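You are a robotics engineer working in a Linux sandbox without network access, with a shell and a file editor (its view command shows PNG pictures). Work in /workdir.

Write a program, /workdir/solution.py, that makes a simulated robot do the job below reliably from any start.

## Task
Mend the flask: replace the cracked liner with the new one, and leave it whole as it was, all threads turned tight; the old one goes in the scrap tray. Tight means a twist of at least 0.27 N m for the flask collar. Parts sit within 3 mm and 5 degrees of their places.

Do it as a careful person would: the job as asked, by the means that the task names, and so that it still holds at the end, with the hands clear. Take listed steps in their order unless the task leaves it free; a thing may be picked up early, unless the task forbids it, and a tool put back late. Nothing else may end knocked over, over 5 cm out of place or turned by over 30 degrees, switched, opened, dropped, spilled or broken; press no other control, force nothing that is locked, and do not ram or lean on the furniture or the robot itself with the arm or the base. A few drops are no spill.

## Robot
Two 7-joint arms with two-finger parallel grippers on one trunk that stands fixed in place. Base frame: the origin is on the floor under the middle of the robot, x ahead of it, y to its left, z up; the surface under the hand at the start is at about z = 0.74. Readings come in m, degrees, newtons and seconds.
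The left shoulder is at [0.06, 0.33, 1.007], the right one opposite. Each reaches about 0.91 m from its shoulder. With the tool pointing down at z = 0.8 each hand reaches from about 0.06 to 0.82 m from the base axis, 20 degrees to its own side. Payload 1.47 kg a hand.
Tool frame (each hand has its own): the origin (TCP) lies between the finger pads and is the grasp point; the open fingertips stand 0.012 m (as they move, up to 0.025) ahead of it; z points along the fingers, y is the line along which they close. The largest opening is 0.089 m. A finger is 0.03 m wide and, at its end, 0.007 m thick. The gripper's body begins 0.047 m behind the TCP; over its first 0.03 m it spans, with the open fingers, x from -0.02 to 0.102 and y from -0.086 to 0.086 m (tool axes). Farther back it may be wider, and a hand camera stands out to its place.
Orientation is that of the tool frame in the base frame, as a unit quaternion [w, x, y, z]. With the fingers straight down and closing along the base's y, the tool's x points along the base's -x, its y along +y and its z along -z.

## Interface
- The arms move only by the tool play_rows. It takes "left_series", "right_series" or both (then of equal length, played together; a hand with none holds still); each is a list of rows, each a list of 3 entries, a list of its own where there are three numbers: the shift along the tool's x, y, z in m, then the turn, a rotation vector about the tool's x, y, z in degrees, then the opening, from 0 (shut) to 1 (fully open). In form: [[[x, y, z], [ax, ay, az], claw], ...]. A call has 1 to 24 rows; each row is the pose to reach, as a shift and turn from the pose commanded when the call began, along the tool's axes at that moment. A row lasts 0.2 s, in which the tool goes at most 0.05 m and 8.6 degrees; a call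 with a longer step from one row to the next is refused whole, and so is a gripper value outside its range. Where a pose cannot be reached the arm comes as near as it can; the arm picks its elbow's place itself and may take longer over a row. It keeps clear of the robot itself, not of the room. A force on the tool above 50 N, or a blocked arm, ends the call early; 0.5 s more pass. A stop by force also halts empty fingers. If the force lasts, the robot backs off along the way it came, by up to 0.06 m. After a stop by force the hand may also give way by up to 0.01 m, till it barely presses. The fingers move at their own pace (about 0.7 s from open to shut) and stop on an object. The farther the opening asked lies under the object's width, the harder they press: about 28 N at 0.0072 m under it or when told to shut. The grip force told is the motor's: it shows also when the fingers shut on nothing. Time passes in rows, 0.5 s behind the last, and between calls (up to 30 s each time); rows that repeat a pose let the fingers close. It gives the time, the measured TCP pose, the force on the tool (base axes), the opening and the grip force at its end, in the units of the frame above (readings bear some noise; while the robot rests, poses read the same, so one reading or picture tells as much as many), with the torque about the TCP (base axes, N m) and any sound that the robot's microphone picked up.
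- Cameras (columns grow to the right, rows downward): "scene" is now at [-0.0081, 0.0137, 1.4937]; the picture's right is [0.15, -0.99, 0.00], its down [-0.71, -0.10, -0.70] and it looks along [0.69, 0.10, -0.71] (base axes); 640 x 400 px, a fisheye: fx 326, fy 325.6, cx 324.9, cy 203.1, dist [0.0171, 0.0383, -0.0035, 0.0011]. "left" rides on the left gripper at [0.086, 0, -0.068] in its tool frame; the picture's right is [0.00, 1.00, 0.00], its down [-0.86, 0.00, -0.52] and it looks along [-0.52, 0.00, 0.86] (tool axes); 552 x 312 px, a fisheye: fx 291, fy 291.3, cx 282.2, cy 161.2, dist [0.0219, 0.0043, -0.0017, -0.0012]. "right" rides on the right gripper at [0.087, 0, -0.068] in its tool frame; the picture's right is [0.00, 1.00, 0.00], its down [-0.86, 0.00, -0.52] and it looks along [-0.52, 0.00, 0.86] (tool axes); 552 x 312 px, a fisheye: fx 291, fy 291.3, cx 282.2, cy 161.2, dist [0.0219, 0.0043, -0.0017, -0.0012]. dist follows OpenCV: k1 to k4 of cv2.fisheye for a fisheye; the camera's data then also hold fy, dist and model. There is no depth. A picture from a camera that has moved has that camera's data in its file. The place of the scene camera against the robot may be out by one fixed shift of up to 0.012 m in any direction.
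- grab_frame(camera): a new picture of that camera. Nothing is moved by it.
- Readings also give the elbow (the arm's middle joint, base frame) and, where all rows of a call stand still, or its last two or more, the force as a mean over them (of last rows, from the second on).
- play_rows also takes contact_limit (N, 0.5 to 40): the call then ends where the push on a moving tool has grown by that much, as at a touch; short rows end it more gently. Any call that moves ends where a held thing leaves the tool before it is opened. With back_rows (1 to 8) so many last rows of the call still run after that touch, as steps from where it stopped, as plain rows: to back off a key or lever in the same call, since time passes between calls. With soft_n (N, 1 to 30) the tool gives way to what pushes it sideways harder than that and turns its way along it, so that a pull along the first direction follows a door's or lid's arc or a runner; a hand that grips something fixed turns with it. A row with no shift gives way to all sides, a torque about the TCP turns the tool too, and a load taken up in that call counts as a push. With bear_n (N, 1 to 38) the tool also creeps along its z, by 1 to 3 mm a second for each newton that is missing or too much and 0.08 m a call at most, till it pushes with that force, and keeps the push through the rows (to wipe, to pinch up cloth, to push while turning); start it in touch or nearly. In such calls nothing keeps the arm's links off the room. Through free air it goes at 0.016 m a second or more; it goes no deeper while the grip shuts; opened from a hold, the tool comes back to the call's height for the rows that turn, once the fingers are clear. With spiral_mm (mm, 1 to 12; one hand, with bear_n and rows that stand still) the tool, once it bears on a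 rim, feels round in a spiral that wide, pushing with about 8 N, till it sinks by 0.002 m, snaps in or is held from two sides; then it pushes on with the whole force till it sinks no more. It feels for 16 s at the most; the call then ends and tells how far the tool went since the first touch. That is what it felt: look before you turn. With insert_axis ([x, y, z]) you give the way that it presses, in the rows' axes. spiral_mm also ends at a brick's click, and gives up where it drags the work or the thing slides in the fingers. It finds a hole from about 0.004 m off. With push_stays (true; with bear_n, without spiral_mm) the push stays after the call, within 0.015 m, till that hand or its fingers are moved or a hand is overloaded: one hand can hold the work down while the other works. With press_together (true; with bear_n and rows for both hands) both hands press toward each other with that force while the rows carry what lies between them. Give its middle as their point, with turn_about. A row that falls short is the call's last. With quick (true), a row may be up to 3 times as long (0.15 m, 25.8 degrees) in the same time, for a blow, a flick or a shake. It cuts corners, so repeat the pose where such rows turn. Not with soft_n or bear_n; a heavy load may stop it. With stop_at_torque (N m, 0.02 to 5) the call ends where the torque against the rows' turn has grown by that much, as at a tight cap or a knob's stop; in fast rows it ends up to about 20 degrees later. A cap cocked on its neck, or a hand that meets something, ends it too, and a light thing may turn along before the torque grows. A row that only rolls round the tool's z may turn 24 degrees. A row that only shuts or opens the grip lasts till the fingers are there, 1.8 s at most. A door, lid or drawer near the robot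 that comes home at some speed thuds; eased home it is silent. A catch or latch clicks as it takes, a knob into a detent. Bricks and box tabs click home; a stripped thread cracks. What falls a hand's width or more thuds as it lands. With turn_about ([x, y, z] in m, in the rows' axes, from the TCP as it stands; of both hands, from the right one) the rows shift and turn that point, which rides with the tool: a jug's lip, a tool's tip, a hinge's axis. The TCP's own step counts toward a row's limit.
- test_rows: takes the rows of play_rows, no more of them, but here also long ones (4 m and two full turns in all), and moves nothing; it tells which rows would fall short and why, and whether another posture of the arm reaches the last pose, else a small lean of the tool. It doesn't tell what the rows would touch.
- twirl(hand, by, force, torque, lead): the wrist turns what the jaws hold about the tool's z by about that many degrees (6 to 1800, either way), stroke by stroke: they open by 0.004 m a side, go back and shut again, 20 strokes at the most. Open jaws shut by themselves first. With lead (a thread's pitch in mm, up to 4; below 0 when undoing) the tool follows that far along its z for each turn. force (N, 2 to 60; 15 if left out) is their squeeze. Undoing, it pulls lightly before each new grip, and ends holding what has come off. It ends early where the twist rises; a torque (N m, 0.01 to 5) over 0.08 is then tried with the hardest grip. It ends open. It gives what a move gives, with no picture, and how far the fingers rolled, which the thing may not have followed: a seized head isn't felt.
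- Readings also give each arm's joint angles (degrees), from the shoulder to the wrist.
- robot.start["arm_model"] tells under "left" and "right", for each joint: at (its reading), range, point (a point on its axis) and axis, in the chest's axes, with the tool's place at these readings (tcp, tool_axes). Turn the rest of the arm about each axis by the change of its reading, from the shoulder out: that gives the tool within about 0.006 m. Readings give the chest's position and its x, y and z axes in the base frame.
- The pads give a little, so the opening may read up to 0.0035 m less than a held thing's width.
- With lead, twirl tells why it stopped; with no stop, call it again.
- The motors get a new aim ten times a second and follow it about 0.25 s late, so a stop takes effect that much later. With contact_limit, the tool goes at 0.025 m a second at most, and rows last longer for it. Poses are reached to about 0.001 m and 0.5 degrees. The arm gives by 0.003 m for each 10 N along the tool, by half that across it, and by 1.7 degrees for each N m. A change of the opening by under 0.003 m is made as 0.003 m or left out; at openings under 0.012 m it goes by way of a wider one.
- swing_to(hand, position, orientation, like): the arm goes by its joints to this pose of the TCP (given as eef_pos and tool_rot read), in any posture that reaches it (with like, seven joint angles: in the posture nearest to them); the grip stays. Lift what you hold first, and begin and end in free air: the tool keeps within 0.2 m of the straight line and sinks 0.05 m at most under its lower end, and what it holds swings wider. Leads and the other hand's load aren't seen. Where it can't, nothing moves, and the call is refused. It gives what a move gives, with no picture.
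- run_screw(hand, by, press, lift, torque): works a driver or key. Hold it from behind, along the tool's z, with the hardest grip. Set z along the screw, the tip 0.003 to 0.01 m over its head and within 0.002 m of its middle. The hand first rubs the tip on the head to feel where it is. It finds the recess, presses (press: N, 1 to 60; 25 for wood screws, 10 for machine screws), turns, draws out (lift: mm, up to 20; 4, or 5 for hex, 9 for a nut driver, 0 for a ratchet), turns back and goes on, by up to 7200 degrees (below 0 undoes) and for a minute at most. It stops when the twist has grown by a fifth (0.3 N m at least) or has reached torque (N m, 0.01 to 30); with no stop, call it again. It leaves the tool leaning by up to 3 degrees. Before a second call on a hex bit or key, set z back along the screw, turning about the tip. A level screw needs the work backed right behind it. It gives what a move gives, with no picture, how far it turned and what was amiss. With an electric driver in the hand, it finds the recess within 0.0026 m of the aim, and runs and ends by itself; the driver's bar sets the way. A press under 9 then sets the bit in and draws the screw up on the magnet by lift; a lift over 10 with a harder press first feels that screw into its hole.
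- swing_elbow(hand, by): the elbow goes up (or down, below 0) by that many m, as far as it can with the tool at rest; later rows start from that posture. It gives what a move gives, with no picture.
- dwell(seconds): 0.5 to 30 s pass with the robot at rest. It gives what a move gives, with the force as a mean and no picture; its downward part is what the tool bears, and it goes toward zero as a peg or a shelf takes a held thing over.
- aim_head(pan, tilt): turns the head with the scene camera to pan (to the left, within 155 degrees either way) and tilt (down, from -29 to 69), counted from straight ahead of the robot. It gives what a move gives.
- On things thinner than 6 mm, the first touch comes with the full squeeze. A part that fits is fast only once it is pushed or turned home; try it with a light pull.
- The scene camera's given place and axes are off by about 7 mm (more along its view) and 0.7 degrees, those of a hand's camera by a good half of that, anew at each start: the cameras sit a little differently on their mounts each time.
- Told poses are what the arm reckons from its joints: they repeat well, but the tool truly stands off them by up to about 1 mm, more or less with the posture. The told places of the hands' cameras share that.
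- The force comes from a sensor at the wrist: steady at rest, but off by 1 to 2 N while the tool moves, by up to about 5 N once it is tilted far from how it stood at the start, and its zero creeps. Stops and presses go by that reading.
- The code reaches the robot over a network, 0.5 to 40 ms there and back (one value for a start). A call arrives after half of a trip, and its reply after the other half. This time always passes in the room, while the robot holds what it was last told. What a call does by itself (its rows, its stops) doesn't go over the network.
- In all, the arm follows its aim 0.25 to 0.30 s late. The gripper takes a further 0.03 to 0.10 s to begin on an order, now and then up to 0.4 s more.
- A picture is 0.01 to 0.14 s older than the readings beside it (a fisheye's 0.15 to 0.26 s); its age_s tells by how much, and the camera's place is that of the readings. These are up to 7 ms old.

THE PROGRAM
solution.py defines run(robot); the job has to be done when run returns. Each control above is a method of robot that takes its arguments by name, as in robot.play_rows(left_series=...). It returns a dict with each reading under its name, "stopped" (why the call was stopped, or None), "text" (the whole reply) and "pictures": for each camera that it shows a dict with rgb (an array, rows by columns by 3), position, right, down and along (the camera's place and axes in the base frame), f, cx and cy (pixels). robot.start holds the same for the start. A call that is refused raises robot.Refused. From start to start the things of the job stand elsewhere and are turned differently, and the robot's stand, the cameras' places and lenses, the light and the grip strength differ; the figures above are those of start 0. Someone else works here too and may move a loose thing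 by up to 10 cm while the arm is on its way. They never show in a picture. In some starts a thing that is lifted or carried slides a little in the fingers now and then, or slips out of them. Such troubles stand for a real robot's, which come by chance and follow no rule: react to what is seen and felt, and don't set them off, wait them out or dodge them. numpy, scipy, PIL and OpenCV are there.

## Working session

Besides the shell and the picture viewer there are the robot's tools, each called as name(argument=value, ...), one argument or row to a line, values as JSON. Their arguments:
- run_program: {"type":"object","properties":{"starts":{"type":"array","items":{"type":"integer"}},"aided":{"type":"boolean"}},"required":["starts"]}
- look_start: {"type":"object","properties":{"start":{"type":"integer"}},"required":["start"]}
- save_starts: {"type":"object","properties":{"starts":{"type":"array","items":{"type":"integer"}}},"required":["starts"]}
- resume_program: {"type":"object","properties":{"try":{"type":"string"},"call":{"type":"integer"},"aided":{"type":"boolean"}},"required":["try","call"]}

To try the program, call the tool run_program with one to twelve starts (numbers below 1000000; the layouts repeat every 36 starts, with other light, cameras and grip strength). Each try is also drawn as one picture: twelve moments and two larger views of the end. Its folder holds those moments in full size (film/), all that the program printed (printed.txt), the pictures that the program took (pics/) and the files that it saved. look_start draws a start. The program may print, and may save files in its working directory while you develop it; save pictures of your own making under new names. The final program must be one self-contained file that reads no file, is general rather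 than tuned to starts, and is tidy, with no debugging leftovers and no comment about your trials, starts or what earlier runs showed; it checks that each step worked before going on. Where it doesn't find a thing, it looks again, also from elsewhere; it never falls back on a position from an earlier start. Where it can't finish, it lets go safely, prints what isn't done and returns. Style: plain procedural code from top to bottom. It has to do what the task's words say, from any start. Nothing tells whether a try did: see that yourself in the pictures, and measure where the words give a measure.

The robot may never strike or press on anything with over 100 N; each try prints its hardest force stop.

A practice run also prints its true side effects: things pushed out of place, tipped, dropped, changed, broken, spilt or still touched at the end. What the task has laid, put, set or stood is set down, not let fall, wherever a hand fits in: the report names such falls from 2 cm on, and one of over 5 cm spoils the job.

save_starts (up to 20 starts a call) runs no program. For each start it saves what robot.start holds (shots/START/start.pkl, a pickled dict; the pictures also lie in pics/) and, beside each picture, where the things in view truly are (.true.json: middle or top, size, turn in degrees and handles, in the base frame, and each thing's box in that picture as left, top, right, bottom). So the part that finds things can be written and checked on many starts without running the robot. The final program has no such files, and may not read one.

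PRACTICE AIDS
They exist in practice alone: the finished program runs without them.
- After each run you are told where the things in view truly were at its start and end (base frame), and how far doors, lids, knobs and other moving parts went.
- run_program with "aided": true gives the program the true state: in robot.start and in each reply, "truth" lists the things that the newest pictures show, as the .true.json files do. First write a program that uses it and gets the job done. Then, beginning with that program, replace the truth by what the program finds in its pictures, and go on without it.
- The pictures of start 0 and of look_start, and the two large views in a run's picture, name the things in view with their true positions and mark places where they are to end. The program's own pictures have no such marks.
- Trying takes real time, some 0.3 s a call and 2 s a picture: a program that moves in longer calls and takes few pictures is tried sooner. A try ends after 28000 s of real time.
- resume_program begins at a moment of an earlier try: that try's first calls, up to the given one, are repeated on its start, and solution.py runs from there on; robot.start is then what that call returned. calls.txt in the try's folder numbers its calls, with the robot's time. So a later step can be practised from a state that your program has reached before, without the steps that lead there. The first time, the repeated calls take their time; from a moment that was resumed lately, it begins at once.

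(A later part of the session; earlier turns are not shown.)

```bash
cd /workdir && cat src/i_recover.py src/j_job.py
```

```text
# ---------------------------------------------------------------- things that have gone astray

def close_looks(top):
    """Three pictures, all round, from close above this highest point that a thing may have."""
    short = max(apart(top, SHOULDER['left']) - 0.66, 0)
    p = top + UP * (0.075 + short / 2) - short * heading(outward(top))
    views = []
    for roll in (-120, 0, 120):
        R = frame(top - UP * 0.05 - p, heading(outward(top) + roll))
        go_to(at_height(p, max(p[2], clear_height(p, R))), R)
        views.append(look('left'))
    return views


def seek(thing, near):
    """Looks for a thing on the flask and from ever farther round near. Gives its pose."""
    radius, foot, top = extent(thing)
    grip('left', WIDE)
    if apart(near, now.flask) < 0.06:
        views = close_looks(now.flask + UP * (top + 0.03))
        for view in views:
            view.floor = TABLE + extent('shell')[2] + 0.002
        found = search_freely(views, thing, [(now.flask + UP * z, UP) for z in np.arange(0, 0.03, 0.004)], 0.005)
        if found.score > 0.5:
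            return found
    empty = []
    for x, y in [near[:2]] + sorted(LOOKOUTS, key=lambda spot: apart(spot, near)):
        view = without(look_down(x, y), obstacles())
        for _ in range(2):
            rough = search_freely([view], thing, resting_poses(thing, [min(x, 0.72), y, TRAY_FLOOR]), 0.2, empty)
            if rough.score < 0.35:
                break
            spot = at_height(rough.middle, TRAY_FLOOR)
            views = [without(v, obstacles()) for v in close_looks(spot + UP * (max(top - foot, 2 * radius) + 0.01))]
            found = search_freely(views, thing, resting_poses(thing, spot), 0.02)
            if found.score > 0.45:
                return found
            empty.append(spot)
    raise Stuck('the %s was not found' % thing)


def possible_grips(thing, found):
    """Grips (point, orientation, width) on a thing: from its top if it stands or leans a little, else by a waist."""
    way, (radii, heights), axis = ways(thing), profile(thing), found.axis
    ground = found.origin[2] + (heights * axis[2] - radii * np.hypot(axis[0], axis[1])).min()
    grips = []
    for roll in range(-140, 141, 20) if axis[2] > 0.8 else ():
        R = swivel(UP, axis) @ pointing(outward(found.middle) + roll, LEAN if part_of(thing) == 'liner' else 0)
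        grips.append((found.origin + axis * way.grip + way.beside * R[:, 1], R, way.width))
    bearings = [bearing(axis)] if abs(axis[2]) < 0.97 else outward(found.middle) + np.arange(-135, 136, 45)
    for waist in way.waists if apart(found.middle, now.flask) > 0.04 else ():
        size = 2 * np.interp(waist, heights, radii)
        for R in [pointing(degrees, lean) for degrees in bearings for lean in (-25, -10, 10, 30, 50)]:
            at = found.origin + axis * waist - 0.01 * R[:, 2]
            grips.append((at_height(at, max(at[2], ground + 0.002 - (hand_hull(size) @ R.T)[:, 2].min())), R, size))
    return grips


def lean_to_stand(axis):
    """The lean of the hand at which a thing stands upright whose axis in the tool frame is this one."""
    return (np.degrees(np.arctan2(axis[0], -axis[2])) + 20) % 360 - 20


def best_grip(thing, found):
    """Of the grips with room and within reach, the one that brings a thing nearest to upright; or None."""
    rated = []
    for at, R, size in possible_grips(thing, found):
        hull = at + hand_hull(min(ways(thing).gape + size - ways(thing).width, WIDE)) @ R.T
        body = (hull[12:] - found.origin) @ frame(found.axis, np.array([0.9, 0.3, 0.2]))
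        room = room_around(hull, obstacles()) if apart(found.middle, now.flask) > 0.04 else 0.02
        if room > 0.003 and not within(thing, body, 0.004).any():
            rated.append((lean_to_stand(found.axis @ R) - 1000 * min(room, 0.02), at, R, size))
    for _, at, R, size in sorted(rated, key=lambda r: r[0]):
        if posture('left', at, R) is not None:
            return at, R, size
    return None


def set_right(thing, found, at, R, size):
    """Takes a thing and sets it down on a clear spot: upright, or lying if the hand cannot lean that far."""
    grip('left', WIDE)
    rise_to(1.03)
    swing('left', at_height(at, max(at[2] + 0.1, 1.03)), R, posture('left', at, R))
    take(thing, found.origin, found.axis, at, R, size)
    needed, most = lean_to_stand(now.held['left'].axis), 65 if part_of(thing) == 'liner' else 55
    lean = min(needed if needed < most + 30 else needed - 90 + ways(thing).lies[0], most)
    if needed < LEAN + 5:
        spot = parking_spot(thing)
        stand(spot)
        return spot
    spot = parking_spot(thing, lean)
    R = pointing(outward(spot), lean)
    set_down(spot, R)
    shift_by('left', -0.05 * R[:, 2], step=0.01)
    return spot


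def push_over(found):
    """Tips over the seal where it stands on its edge, away from the flask."""
    along = unit(found.axis * [1, 1, 0])
    along *= np.sign(along @ (found.middle - now.flask))
    start = found.middle + UP * (0.012 + finger_reach(0)) - 0.03 * along
    grip('left', 0)
    go_to(start + UP * 0.03, pointing(hand_bearing('seal', start - UP * ways('seal').grip)[0]))
    move('left', start, step=0.004, touch=3)
    shift_by('left', 0.035 * along, step=0.004, touch=5)


def recover(thing):
    """Finds a thing that has gone astray and stands it on the table. A seal round the neck is pressed back instead."""
    near = now.places.pop(thing, now.aim['left'][0])
    now.stack = [t for t in now.stack if t != thing]
    grip('left', max(width('left'), ways(thing).gape))
    rise_to(1.05, step=0.02)
    for _ in range(6):
        found = seek(thing, near)
        near, origin = found.middle, found.middle - UP * mid_height(thing)
        if apart(near, now.flask) > 0.04 and found.axis[2] > 0.985 and is_handy(thing, origin):
            now.places[thing] = origin
        elif thing == 'seal' and apart(near, now.flask) < 0.006:
            go_to(now.flask + UP * 0.25, pointing(now.side))
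            if press_top(thing, near):
                now.stack.append(thing)
        elif thing == 'seal' and found.axis[2] < 0.8:
            push_over(found)
        else:
            chosen = best_grip(thing, found)
            if chosen is None:
                raise Stuck('the hand cannot get at the %s' % thing)
            try:
                near = set_right(thing, found, *chosen)
            except Astray:
                near = now.places.pop(thing, now.aim['left'][0])
        if thing in now.places or thing in now.stack:
            return
    raise Stuck('the %s could not be stood up' % thing)


# ---------------------------------------------------------------- taking the flask apart

def check_spare():
    try:
        locate('new liner')
    except Astray:
        recover('new liner')


def take_off(thing):
    """Takes the topmost part off the flask and stands it on the table."""
    for _ in range(5):
        try:
            if thing == 'seal':
                take_seal()
            else:
                take_standing(thing, see_top([part_of(thing)]))
            stand(parking_spot(thing))
        except Astray:
            recover(thing)
        if thing in now.places:
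            return
    raise Stuck('the %s did not come off' % thing)


def take_seal():
    """The seal squashes in a grip once it is off the neck, so it has to leave the neck held by its wall. The right
    hand slides it up round a left finger that stands on the neck and holds the liner down."""
    way, R = ways('seal'), pointing(now.side + 90)
    grip('left', 0.06)
    go_to(now.flask + UP * (way.grip + 0.085), R)
    unloaded = load()
    release('right', WIDE)
    right_to(SIDE_GRIP, 0.075)
    right_to(TABLE + 0.173, 0.075, 15)
    grip('right', 0.065)
    if right_to(TABLE + 0.173, 0.012, 15, touch=2, step=0.004):
        grip('right', 0.0395)
    if 0.0405 < width('right') < 0.047:
        move('left', now.flask + UP * (way.grip + 0.06) + way.beside * R[:, 1])
        at = look_at_top(['liner']) + UP * (way.grip + way.rest) + way.beside * R[:, 1]
        grip('left', way.gape)
        move('left', at + UP * 0.008, step=0.01)
        move('left', at - UP * 0.006, step=0.001, touch=2)
        shift_by('right', UP * 0.005, step=0.001)
        shift_by('right', UP * 0.016, step=0.002, touch=5)
        grip('left', 0)
    grip('right', 0.065)
    right_to(now.aim['right'][0][2], 0.075, 15)
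    grip('right', WIDE)
    right_to(SIDE_GRIP, 0.075)
    hold_shell(0)
    if abs(width('left') - way.width) < 0.003:
        note_held('seal', tool('left')[0] - UP * way.grip, UP)
        shift_by('left', UP * 0.012, step=0.002)
        if load() < unloaded + 1.3:
            return
        shift_by('left', -UP * 0.012, step=0.001, touch=4)
    release('left', way.gape)
    raise Astray('the seal did not come free')


# ---------------------------------------------------------------- building it up

def put_on(thing):
    for _ in range(5):
        try:
            insert(thing)
        except Astray:
            recover(thing)
        if thing in now.stack:
            return
    raise Stuck('the %s did not go into its place' % thing)


def insert(thing):
    """Fetches a part, lowers it into its place in the flask and makes it fast. If it won't go in, stands it aside."""
    way = ways(thing)
    target = see_top(way.guide)
    fetch(thing)
    held, R = now.held['left'], hand_pose(thing, now.flask)
    go_to(target + UP * (way.entry + 0.025) - R @ held.origin, R)
    for tries in (1, 25, 25):
        see_held()
        R = swivel(R @ held.axis, UP) @ R
        move('left', target + UP * (way.entry + 0.004) - R @ held.origin, R, step=0.005)
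        if lower_in(thing, tries):
            break
        shift_by('left', UP * (way.entry + 0.025 + TABLE - held_origin()[2]), step=0.005)
    else:
        return stand(parking_spot(thing))
    release('left', way.gape)
    if thing == 'collar':
        screw_tight()
    if not press_top(thing, target):
        raise Astray('the %s does not sit in its place' % thing)
    now.stack.append(thing)


def lower_in(thing, tries):
    """Lowers the lined-up part. Where it meets a rim, it is lifted and tried again a little aside, in ever wider
    circles. Tells whether it went down to its rest."""
    way = ways(thing)
    middle, level, count = None, 1.0, 0
    for _ in range(tries):
        if middle is not None:
            count += 1
            shift_by('left', UP * 0.002, step=0.002)
            aside = middle + 0.8 * way.play * np.sqrt(count) * heading(137.5 * count)
            if not move('left', at_height(aside, now.aim['left'][0][2]), step=0.002, touch=5):
                return False
        shift_by('left', UP * (TABLE + way.rest - 0.005 - held_origin()[2]), step=0.003 if middle is None else 0.002,
                 touch=3)
        proud = held_origin()[2] - TABLE - way.rest
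        if proud < 0.002:
            return True
        if proud < level - 0.0012:
            middle, level, count = now.aim['left'][0], proud, 0
    return False


def screw_tight():
    way = ways('collar')
    move('left', at_height(now.aim['left'][0], TABLE + way.grip + way.rest), step=0.004, touch=3)
    for _ in range(4):
        now.reading = now.robot.twirl(hand='left', by=1500, force=25, lead=3, torque=0.42)
        now.aim['left'] = tool('left')
        if 'torque asked' in now.reading['text'] and stands_twist():
            return
    raise Astray('the collar did not get tight')


def stands_twist():
    """Tries the collar with a slow turn in the hardest grip. Tells whether it stands more than the twist asked for."""
    grip('left', 0)
    rows = [[[0, 0, 0], [0, 0, 0.4 * k], 0] for k in range(1, 25)]
    now.reading = now.robot.play_rows(left_series=rows, stop_at_torque=0.36)
    tight = 'torque grew' in (now.reading['stopped'] or '')
    grip('left', ways('collar').gape)
    now.aim['left'] = tool('left')
    return tight


# ---------------------------------------------------------------- clearing up

def scrap_old_liner():
    """Stands the old liner in the tray, as near to its middle as the hand reaches."""
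    for _ in range(5):
        spot_tray(look_over_table(), now.tray.middle)
        if from_tray(now.places['old liner']) < -0.03:
            return
        offsets = np.linspace(-0.07, 0.07, 15)
        spots = at_height(now.tray.middle, TRAY_FLOOR) + offsets[:, None] * heading(now.tray.bearing)
        reach = np.linalg.norm((spots - SHOULDER['left'])[:, :2], axis=1)
        before_flask = np.array([min(now.flask[0] - 0.16, 0.45), now.flask[1], 1.0])
        try:
            fetch('old liner')
            go_to(before_flask, pointing(outward(before_flask), LEAN))
            stand(spots[(np.abs(offsets) + 10 * np.maximum(reach - 0.72, 0)).argmin()])
        except Astray:
            recover('old liner')
    raise Stuck('the old liner did not stay in the tray')


def let_go():
    """Sets down what the hands hold and takes them away."""
    if now.held['left']:
        try:
            spot = parking_spot(now.held['left'].thing)
            set_down(spot, hand_pose(now.held['left'].thing, spot))
        except (Stuck, Astray, now.robot.Refused) as trouble:
            print('The left hand could not set down what it held: %s.' % trouble)
            now.held['left'] = None
    rise_to(1.08, step=0.02)
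    fold_away('left')
    if now.flask is not None and apart(tool('right')[0], now.flask) < 0.15:
        now.held['right'] = None
        move('right', at_height(now.aim['right'][0], SIDE_GRIP), step=0.002, touch=3)
        withdraw_right()


def run(robot):
    hands = ('left', 'right')
    now.robot, now.reading = robot, robot.start
    now.aim = {hand: tool(hand) for hand in hands}
    now.opening = {hand: WIDE for hand in hands}
    now.held = {hand: None for hand in hands}
    now.mount = {hand: np.zeros(6) for hand in hands}
    now.flask, now.places = None, {}
    now.stack = ['shell', 'old liner', 'seal', 'collar', 'stopper', 'cup']

    steps = [('find the things', survey), ('take hold of the flask', set_up_flask),
             ('measure the flask', calibrate_left), ('look at the new liner', check_spare)]
    steps += [('take off the ' + t, take_off, t) for t in ('cup', 'stopper', 'collar', 'seal', 'old liner')]
    steps += [('fit the ' + t, put_on, t) for t in ('new liner', 'seal', 'collar', 'stopper', 'cup')]
    steps += [('put the flask back', put_flask_back), ('scrap the old liner', scrap_old_liner)]
    for i, (_, step, *arguments) in enumerate(steps):
        try:
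            step(*arguments)
        except (Stuck, Astray, robot.Refused) as trouble:
            print('Stopped: %s. Not done: %s.' % (trouble, ', '.join(s[0] for s in steps[i:])))
            let_go()
            return
    print('The flask is mended and the old liner is in the scrap tray.')
```

```bash
cd /workdir && cat dev/hooks.py dev/shim.py dev/exp_drop.py dev/off.py tmp/sub.py tmp/lg.sh tmp/stat.py
```

```text
_wrap('look', lambda r, c: None)
_STAGES = ('survey', 'set_up_flask', 'calibrate_left', 'check_spare', 'take_off', 'put_on', 'put_flask_back', 'scrap_old_liner')
for _n in _STAGES + ('stand', 'carry_flask', 'let_go'): _before(_n)
def _key(name, p): return min(('old liner', 'new liner'), key=lambda k: 9 if _true(k) is None else apart(_true(k), p)) if name == 'liner' else name
def _h_search(r, views, names, middle, radius, *a):
    _log('   search v%d' % _D.n, names[-1], len(views), radius, np.round(r[0], 4), 'score %.2f' % r[1], _err(_key(names[-1], r[0]), r[0]), _ins.stack(0)[2].function)
_wrap('search', _h_search)
def _h_free(r, views, thing, *a):
    t = _D.truth.get(_TN[thing], {})
    _log('   free v%d' % _D.n, thing, len(views), np.round(r.middle, 4), 'elev %.0f brg %.0f score %.2f w %.0f' % (np.degrees(np.arcsin(r.axis[2])), bearing(r.axis), r.score, r.weight), 'true', t.get('centre'), t.get('tilt'))
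_wrap('search_freely', _h_free)
_wrap('mounting_error', lambda r, *a: _log('   mount', np.round(r[0][:3] * 1000, 1), np.round(r[0][3:], 2), r[1], 'score %.2f' % r[2], _err('cup', r[1])))
def _h_held():
    h = now.held['left']; o, a = h.origin.copy(), h.axis.copy(); _see_held(); p, R = tool('left'); k = ways(h.thing).grip - 0.015
    _log('   held v%d' % _D.n, h.thing, 'moved', np.round((h.origin + k * h.axis - o - k * a) * 1000, 1), 'tilt %.1f' % np.degrees(np.arccos(min(a @ h.axis, 1))), _err(h.thing, p + R @ h.origin, R @ h.axis))
_see_held, see_held = see_held, _h_held
_wrap('handle_bearing', lambda r, *a: _log('   handle', r, 'true', (_D.truth.get('flask shell', {}).get('yaw', -181) + 180)))
_wrap('find_tray', lambda r, *a: _log('   tray', r.middle, r.bearing, 'score %.2f' % r.score))
_wrap('note_held', lambda r, *a: _log('   took', a[0], width('left'), np.round(now.reading['left_joint angles']), now.reading['left_force']))
_wrap('hold_shell', lambda r, d: _log('   shell', width('right'), round(now.side), np.round(now.reading['right_joint angles'])))
_wrap('swing', lambda r, h, *a: _log('   swing', r, h, np.round(now.reading[h + '_joint angles'])) if not r else None)
_wrap('stands_twist', lambda r: _log('   twist', r))
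_wrap('load', lambda r: _log('   load', r))
_wrap('lower_in', lambda r, t, n: _log('   lower_in', r, n, np.round((held_origin() - now.flask) * 1000, 1)))
_wrap('press_top', lambda r, t, o: _log('   press_top', r))
_wrap('best_grip', lambda r, t, f: _log('   grip', r and (np.round(r[0], 3), 'brg %.0f lean %.0f need %.0f' % (bearing(r[1][:, 0]), np.degrees(np.arcsin(r[1][2, 0])), lean_to_stand(f.axis @ r[1])), r[2])))
_wrap('set_down', lambda r, *a: _log('   set_down', np.round(tool('left')[0], 4), np.round(now.reading['left_joint angles'])))
def _h_recover(thing):
    _log('!! recover', thing, _sys.exc_info()[1]); _recover(thing); _log('   recovered', thing, now.places.get(thing))
import sys as _sys
_recover, recover = recover, _h_recover
for _n in _STAGES: _stage(_n)


# ================= DEV SHIM (not part of the final program)
import pickle as _pk, inspect as _ins, traceback as _tb
np.set_printoptions(precision=4, suppress=True, linewidth=200)
_D = SimpleNamespace(n=0, truth={}, log=[], calls=0)
_TN = {'shell': 'flask shell', 'collar': 'flask collar', 'cup': 'flask cup', 'stopper': 'stopper', 'seal': 'neck seal', 'old liner': 'cracked liner', 'new liner': 'new liner', 'liner': 'cracked liner'}
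def _log(*a):
    _D.log.append('%5.0f #%d ' % (now.reading['t'] if hasattr(now, 'reading') else 0, _D.calls) + ' '.join(str(x) for x in a))
def _true(key):
    t = _D.truth.get(_TN[key])
    if t is None or 'centre' not in t: return None
    pr = np.array(PARTS[key.split()[-1]]['profile']); c = np.array(t['centre'], float)
    if key == 'shell': c = c + 0.022 * heading(t['yaw'])
    return at_height(c, (t['centre'][2] + sum(t['foot_top_z'])) / 3 - (pr[0, 1] + pr[-1, 1]) / 2000)
def _err(key, p, axis=UP):
    t = _true(key); pr = np.array(PARTS[key.split()[-1]]['profile']); mid = (pr[0, 1] + pr[-1, 1]) / 2000
    return 'no truth' if t is None else 'err %s tilt %s' % (np.round((p + mid * (axis - UP) - t) * 1000, 1), _D.truth[_TN[key]].get('tilt'))
class _End(BaseException): pass
class _Robot:
    def __init__(s, r): s.r = r; s.start = {**RESUME['start'], **r.start} if RESUME else r.start; s.Refused = r.Refused
    def __getattr__(s, k):
        f = getattr(s.r, k)
        def g(**kw):
            who = [x.function for x in _ins.stack(0)[1:6] if not x.function.startswith('_') and x.function != 'w']
            try: r = f(**kw)
            except s.r.Refused as e:
                _log('REFUSED', k, who, str(e)[:200], kw.get('position')); raise
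            _D.calls += 1
            if k == 'grab_frame':
                _D.truth = {}
                for t in r.get('truth') or []: _D.truth.setdefault(t['name'], {}).update(t)
                _D.n += 1; pic = r['pictures'][kw['camera']]
                st = {a: getattr(now, a, None) for a in ('flask', 'stack', 'places', 'side', 'handle', 'mount')}
                st['held'] = vars(now.held['left']) if now.held['left'] else None
                if SAVE: _pk.dump(dict(pic=pic, r={a: v for a, v in now.reading.items() if a not in ('pictures', 'truth')}, truth=r.get('truth'), cam=kw['camera'], who=who, state=st), open('v%03d.pkl' % _D.n, 'wb'))
            else:
                x = [l for l in r['text'].split('\n') if not l.startswith(('t:', 'left', 'right', 'chest', 'head pan', 'truth'))]
                x = [l.replace('the force on the tool changed by as much as was asked', 'TOUCH').replace('; the call ended there', '').replace("; the commanded pose now lies on the row's line, as far along as the tool got", '')[:260] for l in x if l]
                if x and x[0].endswith('TOUCH') and len(x) == 1: _log('   touch', who[1:3], r['left_eef_pos' if 'left' in x[0] else 'right_eef_pos'])
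                elif x: _log('  ', k, who[:3], x, 'L', r['left_eef_pos'], 'w', r['left_gripper_width'], 'R', r['right_eef_pos'])
            return r
        return g
def _wrap(name, after):
    f = globals()[name]
    def w(*a, **k):
        r = f(*a, **k)
        try: after(r, *a, **k)
        except Exception as e: _log('HOOK', name, repr(e))
        return r
    globals()[name] = w
def _before(name):
    f = globals()[name]
    def w(*a, **k):
        _log('==', name, *[np.round(x, 3) if isinstance(x, np.ndarray) else x for x in a]); return f(*a, **k)
    globals()[name] = w
def _stage(name):
    f = globals()[name]
    def w(*a, **k):
        if _D.depth: return f(*a, **k)
        _D.stage += 1
        if RESUME and _D.stage < RESUME['stage']: return
        if RESUME and _D.stage == RESUME['stage']:
            vars(now).update(RESUME['now']); _D.calls = RESUME['calls']; now.robot.start = RESUME['start']; _D.n = RESUME['n']
        if STOP and _D.stage >= STOP: raise _End()
        st = {a: v for a, v in vars(now).items() if a not in ('robot', 'reading')}
        _pk.dump(dict(now=st, stage=_D.stage, calls=_D.calls, n=_D.n, start={a: v for a, v in now.robot.start.items() if a not in ('pictures', 'truth')}), open('state_%d.pkl' % _D.calls, 'wb'))
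        _D.depth += 1
        try: return f(*a, **k)
        finally: _D.depth -= 1
    globals()[name] = w
_D.depth = _D.stage = 0
if RESUME:
    import zlib as _z, base64 as _b
    RESUME = _pk.loads(_z.decompress(_b.b64decode(RESUME)))
exec(_HOOKS)
_run = run
def run(robot):
    try: _run(_Robot(robot))
    except _End: pass
    except Exception: _log(_tb.format_exc()); print(_tb.format_exc()[-200:])
    open('log.txt', 'w').write('\n'.join(_D.log) + '\n')

def _flip(thing):
    found = seek(thing, now.aim['left'][0]); way = ways(thing); radii, heights = profile(thing)
    if abs(found.axis[2]) > 0.8: return
    size = 2 * np.interp(way.waists[0], heights, radii); R = pointing(bearing(found.axis) + 180, -20)
    at = found.origin + found.axis * way.waists[0] - 0.01 * R[:, 2]; at[2] = max(at[2], 0.752 - (hand_hull(size) @ R.T)[:, 2].min())
    rise_to(1.03); swing('left', at_height(at, 1.03), R)
    take(thing, found.origin, found.axis, at, R, size)
    spot = parking_spot(thing, 55); R = pointing(outward(spot), 55); set_down(spot, R); shift_by('left', -0.05 * R[:, 2], step=0.01)
def _exp(_):
    for thing, spot, hdg, lean, z, flip in _PLAN:
        _log('== EXP', thing, spot, hdg, lean, z, flip)
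        try:
            fetch(thing)
            spot = parking_spot(thing, 55) if spot is None else np.array([*spot, TABLE])
            go_to(at_height(spot, z), pointing(outward(spot) + hdg, lean)); release('left', WIDE if thing != 'seal' else 0.023); pause()
            if flip: _flip(thing)
            recover(thing)
        except (Stuck, Astray) as e:
            _log('!! FAILED', repr(e))
            if now.held['left']: release('left', WIDE)
            if thing not in now.places: _PLAN[:] = [p if p[0] != thing else ('x',) * 6 for p in _PLAN]
        except KeyError: pass
    raise _End()
put_on = _exp
_stage('put_on')
# offline harness
import pickle, glob, sys
for f in ('a_head', 'b_parts', 'c_vision', 'd_find'): exec(open('/workdir/src/%s.py' % f).read())
np.set_printoptions(precision=4, suppress=True, linewidth=200)
TN = {'shell': 'flask shell', 'collar': 'flask collar', 'cup': 'flask cup', 'stopper': 'stopper', 'seal': 'neck seal', 'old': 'cracked liner', 'new': 'new liner'}
def toolpose(r, h):
    w, x, y, z = r[h + '_tool_rot']
    return np.array(r[h + '_eef_pos'], float), Rotation.from_quat([x, y, z, w]).as_matrix()
def loadv(f, cam=None):
    d = pickle.load(open(f, 'rb')); pic = d['pic']; r = d['r']
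    if cam is None:
        cam = d.get('cam') or ('scene' if pic['rgb'].shape[0] == 400 else min(('left', 'right'), key=lambda h: np.linalg.norm(np.array(r[h + '_eef_pos']) - pic['position'] + toolpose(r, h)[1] @ [0.086, 0, -0.068])))
    v = develop(pic) if cam == 'scene' else develop(pic, toolpose(r, cam), r[cam + '_gripper_width'])
    v.cam = cam; v.raw = pic['rgb']; v.truth = {}; v.file = f; v.r = r; v.extra = d
    for t in d.get('truth') or []: v.truth.setdefault(t['name'], {}).update(t)
    return v
def true_origin(v, key):
    t = v.truth.get(TN[key])
    if t is None or 'centre' not in t: return None
    name = 'liner' if key in ('old', 'new') else key
    pr = np.array(PARTS[name]['profile'])
    c = np.array(t['centre'], float)
    if key == 'shell': c = c + 0.022 * heading(t['yaw'])
    zc = (t['centre'][2] + t['foot_top_z'][0] + t['foot_top_z'][1]) / 3
    return at_height(c, zc - (pr[0, 1] + pr[-1, 1]) / 2000)
def draw(v, shapes, sc=3, crop=True, pad=25):
    im = cv2.resize(v.raw[:, :, ::-1], None, fx=sc, fy=sc, interpolation=cv2.INTER_CUBIC)
    al = []
    for s in shapes:
        uv = pixels(v, s[0]); ok = in_sight(v, s[0]); al.append(uv[ok])
        for (a, b), o in zip(uv, ok):
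            cv2.circle(im, (int((a + 0.5) * sc), int((b + 0.5) * sc)), 1, (0, 255, 0) if o else (255, 0, 255), -1)
    if crop and len(np.concatenate(al)):
        al = np.concatenate(al); lo = np.maximum(al.min(0) - pad, 0) * sc; hi = (al.max(0) + pad) * sc
        im = im[int(lo[1]):int(hi[1]), int(lo[0]):int(hi[0])]
    return im
def sheet(ims, out='/workdir/tmp/m.png', width=1900):
    rows, row, w = [], [], 0
    for i in ims:
        if w + i.shape[1] > width and row: rows.append(row); row, w = [], 0
        row.append(i); w += i.shape[1]
    rows.append(row)
    H = sum(max(i.shape[0] for i in r) for r in rows); W = np.zeros((H, max(sum(i.shape[1] for i in r) for r in rows), 3), np.uint8); y = 0
    for r in rows:
        x = 0
        for i in r: W[y:y + i.shape[0], x:x + i.shape[1]] = i; x += i.shape[1]
        y += max(i.shape[0] for i in r)
    cv2.imwrite(out, W)
def label(im, s):
    im = np.ascontiguousarray(im); cv2.putText(im, s, (3, 13), 0, 0.45, (0, 255, 255), 1); return im
def sub(f, a, b, n=1):
    s = open(f).read(); assert s.count(a) >= 1, (f, a); open(f, 'w').write(s.replace(a, b) if n == 0 else s.replace(a, b, n))
def block(f, a, b, new):
    s = open(f).read(); i = s.index(a); j = s.index(b, i + 1) if b else len(s); open(f, 'w').write(s[:i] + new + s[j:])
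A, B, C, D, E, F, G, L, I, J = ['/workdir/src/%s.py' % n for n in ('a_head', 'b_parts', 'c_vision', 'd_find', 'e_move', 'f_plan', 'g_right', 'h_left', 'i_recover', 'j_job')]
H, SH = '/workdir/dev/hooks.py', '/workdir/dev/shim.py'
#!/bin/bash
# lg.sh run [from-pattern] [width]
f=/workdir/runs/$1/log.txt
sed -n "/${2:-.}/,\$p" $f | sed -e "s/play_rows //; s/'//g; s/stopped in row [0-9]* //; s/  */ /g" | cut -c1-${3:-190}
import re, glob, sys, numpy as np
nums = lambda s: [float(x) for x in re.findall(r'-?\d+\.?\d*(?:e-?\d+)?', s)]
SURE = dict(cup=.8, stopper=.8, collar=.6, seal=.75, liner=.5, shell=.4)
for d in sorted(glob.glob('/workdir/runs/%s_start*' % sys.argv[1]), key=lambda s: int(s.split('start')[1])):
    out = []; stage = ''; pecks = 0
    try: L = open(d + '/log.txt').read().split('\n')
    except OSError: print(d, 'no log'); continue
    for l in L:
        if '== ' in l and 'stand' not in l and 'carry' not in l: stage = l.split('== ')[1][:22].replace('take_off', 'off').replace('put_on', 'on')
        if "touch ['shift_by', 'lower_in']" in l: pecks += 1
        if ' held v' in l:
            m = re.search(r'held (v\d+) (.*) moved \[(.*?)\] tilt (\S+) (?:err \[(.*?)\] tilt (\S+))?', l)
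            x = nums(m[3]); e = nums(m[5]) if m[5] else None
            bad = e and max(map(abs, e)) > 2.5
            if max(map(abs, x)) > 4 or float(m[4]) > 3 or bad: out.append('%s %s moved%s t%s %s' % (m[1], m[2], x, m[4], 'ERR%s t%s' % (e, m[6]) if bad else ''))
        elif ' search v' in l:
            s = float(re.search(r'score (\S+)', l)[1]); m = re.search(r'err \[(.*?)\]', l); w = l.split(); e = max(map(abs, nums(m[1])[:2])) if m else 0
            if w[-1] == 'see_standing' and float(w[6]) < 0.05: odd = s < SURE[w[4]] or e > 3
            elif w[-1] == 'look_at_top': odd = s < 0.45 or e > 2
            else: odd = s < 0.35 or e > 25
            if odd: out.append('%s %s %s s%.2f e%s' % (w[-1][:8], w[3], w[4], s, nums(m[1])[:2] if m else ''))
        elif ' lower_in ' in l:
            if pecks > 1 or 'False' in l: out.append('%s %s x%d' % (stage, 'in' if 'True' in l else 'NOT', pecks))
            pecks = 0
        elif any(k in l for k in ('press_top False', 'REFUSED', 'HOOK', 'swing False', 'Traceback', '!!', 'twist False', 'let_go', 'recovered')): out.append(stage + ': ' + l[6:70].strip())
        elif 'play_rows' in l or 'swing_to' in l:
            if 'stands_twist' not in l and "['press_top'" not in l: out.append(stage + ': ' + re.sub(r"['\[\]]", '', l[6:]).replace('play_rows', '').strip()[:100])
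    print(d.split('start')[1] + ' t%s:' % [l for l in L if '#' in l[:8]][-1].split()[0], ' | '.join(out)[:int(sys.argv[2]) if len(sys.argv) > 2 else 900])
```

```bash
cd /workdir && grep -E "EXP|!!|free v|grip \(|took|set_down \[|recovered" runs/049_start16/log.txt | sed -e "s/  */ /g" | cut -c1-170; ls runs/049_start16 | head -20; cat runs/049_start16/printed.txt | cut -c1-300 | head
```

```text
 421 #219 == EXP cup None 0 70 0.85 1
 438 #232 took cup 0.0564 [ 5. -10. -4. 167. -2. 23. -119.] [-0.2, 0.0, 0.6]
 463 #248 free v30 cup 1 [0.6375 0.6939 0.7674] elev 2 brg 107 score 0.78 w 83 true [0.636, 0.694, 0.768] 91
 488 #262 free v33 cup 3 [0.6365 0.6933 0.7679] elev -1 brg 104 score 0.96 w 216 true [0.636, 0.694, 0.768] 91
 506 #268 took cup 0.0561 [-21. 52. -10. 74. -15. 51. -92.] [-0.3, 0.2, 0.5]
 526 #278 set_down [0.455 0.6031 0.7722] [-80. 54. 46. 151. 10. -70. -41.]
 527 #279 !! recover cup None
 537 #286 free v34 cup 1 [0.4629 0.6061 0.7714] elev -88 brg 102 score 0.92 w 97 true None None
 562 #300 free v37 cup 3 [0.4624 0.6071 0.7627] elev -90 brg 173 score 0.94 w 312 true None None
 562 #300 grip (array([0.458, 0.608, 0.768]), 'brg 170 lean -25 need 155', np.float64(0.05561818181818182))
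 578 #307 took cup 0.0552 [-54. 20. 17. 135. 53. 16. 81.] [-0.2, 0.2, 0.6]
 595 #315 set_down [0.4652 0.6058 0.7753] [ 12. 55. -49. 150. -13. -68. 44.]
 606 #321 free v38 cup 1 [0.4562 0.6088 0.7709] elev -3 brg 34 score 0.89 w 52 true [0.455, 0.61, 0.768] 91
 631 #335 free v41 cup 3 [0.4549 0.6091 0.7679] elev -1 brg 34 score 0.90 w 240 true [0.455, 0.61, 0.768] 91
 631 #335 grip (array([0.462, 0.614, 0.777]), 'brg 34 lean -25 need 66', np.float64(0.05561818181818182))
 648 #342 took cup 0.0555 [-33. 38. -2. 94. 1. 73. -2.] [-0.1, 0.2, 0.3]
 661 #349 set_down [0.4623 0.6041 0.777 ] [-38. 38. 4. 152. 1. -64. -3.]
 669 #355 free v42 cup 1 [0.4683 0.6068 0.767 ] elev -89 brg -95 score 0.96 w 74 true [0.467, 0.608, 0.763] 0
 696 #369 free v45 cup 3 [0.4666 0.6068 0.7595] elev -89 brg 163 score 0.80 w 236 true [0.467, 0.608, 0.763] 0
 696 #369 grip (array([0.462, 0.608, 0.765]), 'brg 169 lean -25 need 154', np.float64(0.05561818181818182))
 712 #376 took cup 0.0555 [-52. 20. 16. 134. 54. 16. 81.] [-1.8, 0.5, 5.3]
 729 #384 set_down [0.4623 0.6055 0.7777] [ 12. 54. -49. 150. -14. -68. 43.]
 743 #390 free v46 cup 1 [0.4674 0.6052 0.7667] elev 1 brg 35 score 0.90 w 51 true [0.465, 0.606, 0.768] 91
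 769 #404 free v49 cup 3 [0.4658 0.605 0.7675] elev -0 brg 35 score 0.86 w 216 true [0.465, 0.606, 0.768] 91
 769 #404 grip (array([0.473, 0.61 , 0.777]), 'brg 35 lean -25 need 65', np.float64(0.05561818181818182))
 787 #411 took cup 0.0555 [-34. 39. -1. 92. 1. 74. 0.] [-0.1, 0.3, 0.3]
 800 #418 set_down [0.4615 0.6033 0.7771] [-34. 38. -0. 152. -0. -64. 0.]
 808 #424 free v50 cup 1 [0.4675 0.6025 0.767 ] elev -89 brg -121 score 0.94 w 71 true [0.466, 0.605, 0.763] 180
 834 #438 free v53 cup 3 [0.4658 0.6039 0.7626] elev -90 brg -110 score 0.94 w 311 true [0.466, 0.605, 0.763] 180
 834 #438 grip (array([0.465, 0.6 , 0.768]), 'brg -101 lean -25 need 155', np.float64(0.05561818181818182))
 854 #445 took cup 0.0561 [-14. 20. -18. 134. -52. 16. -82.] [-0.5, 0.0, 0.7]
 874 #454 set_down [0.4594 0.6066 0.7765] [-81. 55. 49. 151. 12. -69. -43.]
 883 #460 free v54 cup 1 [0.4502 0.6112 0.7704] elev 2 brg -146 score 0.89 w 51 true [0.449, 0.612, 0.768] 91
 909 #474 free v57 cup 3 [0.4491 0.6115 0.7677] elev -1 brg 35 score 0.91 w 240 true [0.449, 0.612, 0.768] 91
 909 #474 grip (array([0.456, 0.616, 0.777]), 'brg 35 lean -25 need 66', np.float64(0.05561818181818182))
 927 #481 took cup 0.0564 [-34. 37. -2. 95. 0. 72. -1.] [-0.2, 0.3, 0.2]
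 940 #488 set_down [0.4615 0.604 0.7765] [-41. 38. 8. 152. 2. -65. -5.]
 941 #489 !! FAILED Stuck('the cup could not be stood up')
 941 #489 == EXP stopper None 0 70 0.85 1
 960 #502 took stopper 0.0393 [-10. -3. -2. 156. -0. 27. -60.] [-0.6, 0.2, 0.5]
 982 #517 free v60 stopper 1 [0.6236 0.7028 0.7609] elev 27 brg -144 score 0.81 w 33 true [0.624, 0.704, 0.758] 65
 1010 #531 free v63 stopper 3 [0.6241 0.7038 0.7573] elev 25 brg -147 score 0.87 w 114 true [0.624, 0.704, 0.758] 65
 1023 #536 !! FAILED Stuck('the left hand could not get to where it was needed')
 1023 #536 == EXP collar None 0 75 0.86 1
 1040 #549 took collar 0.0477 [-26. -24. -1. 167. -1. 36. -89.] [-0.4, 0.0, 0.5]
 1063 #563 free v66 collar 1 [0.3325 0.7177 0.7712] elev -17 brg -87 score 0.64 w 70 true [0.331, 0.719, 0.774] 108
 1092 #578 free v69 collar 3 [0.3308 0.717 0.772 ] elev -16 brg -87 score 0.61 w 155 true [0.331, 0.719, 0.774] 108
 1106 #584 took collar 0.0828 [-60. 30. -1. 106. 12. 62. 24.] [-0.2, 0.3, 0.2]
 1120 #593 !! FAILED Stuck('something is in the way of the collar')
 1121 #594 == EXP seal None 0 80 0.83 0
 1140 #608 took seal 0.0123 [-29. 9. -3. 144. 1. 26. -91.] [-0.5, 0.0, 0.3]
 1154 #615 !! recover seal None
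 1164 #622 free v72 seal 1 [0.4604 0.3847 0.767 ] elev -1 brg -170 score 0.81 w 57 true [0.393, 0.537, 1.121] 31
 1188 #637 free v75 seal 3 [0.4623 0.3995 0.7594] elev -1 brg -161 score 0.39 w -9 true [0.503, 0.418, 0.949] 0
 1188 #637 free v75 seal 1 [0.5905 0.5167 0.7489] elev 73 brg 165 score 0.58 w 28 true [0.503, 0.418, 0.949] 0
 1217 #652 free v78 seal 3 [0.5874 0.5157 0.7542] elev 74 brg 144 score 0.57 w 81 true [0.626, 0.557, 0.89] 0
 1217 #652 grip (array([0.595, 0.527, 0.778]), 'brg -61 lean 14 need -0', 0.0115)
 1244 #666 free v79 seal 1 [0.584 0.5172 0.7653] elev 90 brg -52 score 0.91 w 50 true [0.582, 0.517, 0.765] 30
 1268 #681 free v82 seal 3 [0.5823 0.5165 0.753 ] elev 88 brg -91 score 0.70 w 114 true [0.582, 0.517, 0.765] 30
 1268 #681 recovered seal [0.5823 0.5165 0.589 ]
calls.txt
film
film.png
log.txt
pics
printed.txt
solution.py
state_219.pkl
v028.pkl
v029.pkl
v030.pkl
v031.pkl
v032.pkl
v033.pkl
v034.pkl
v035.pkl
v036.pkl
v037.pkl
v038.pkl
v039.pkl
```

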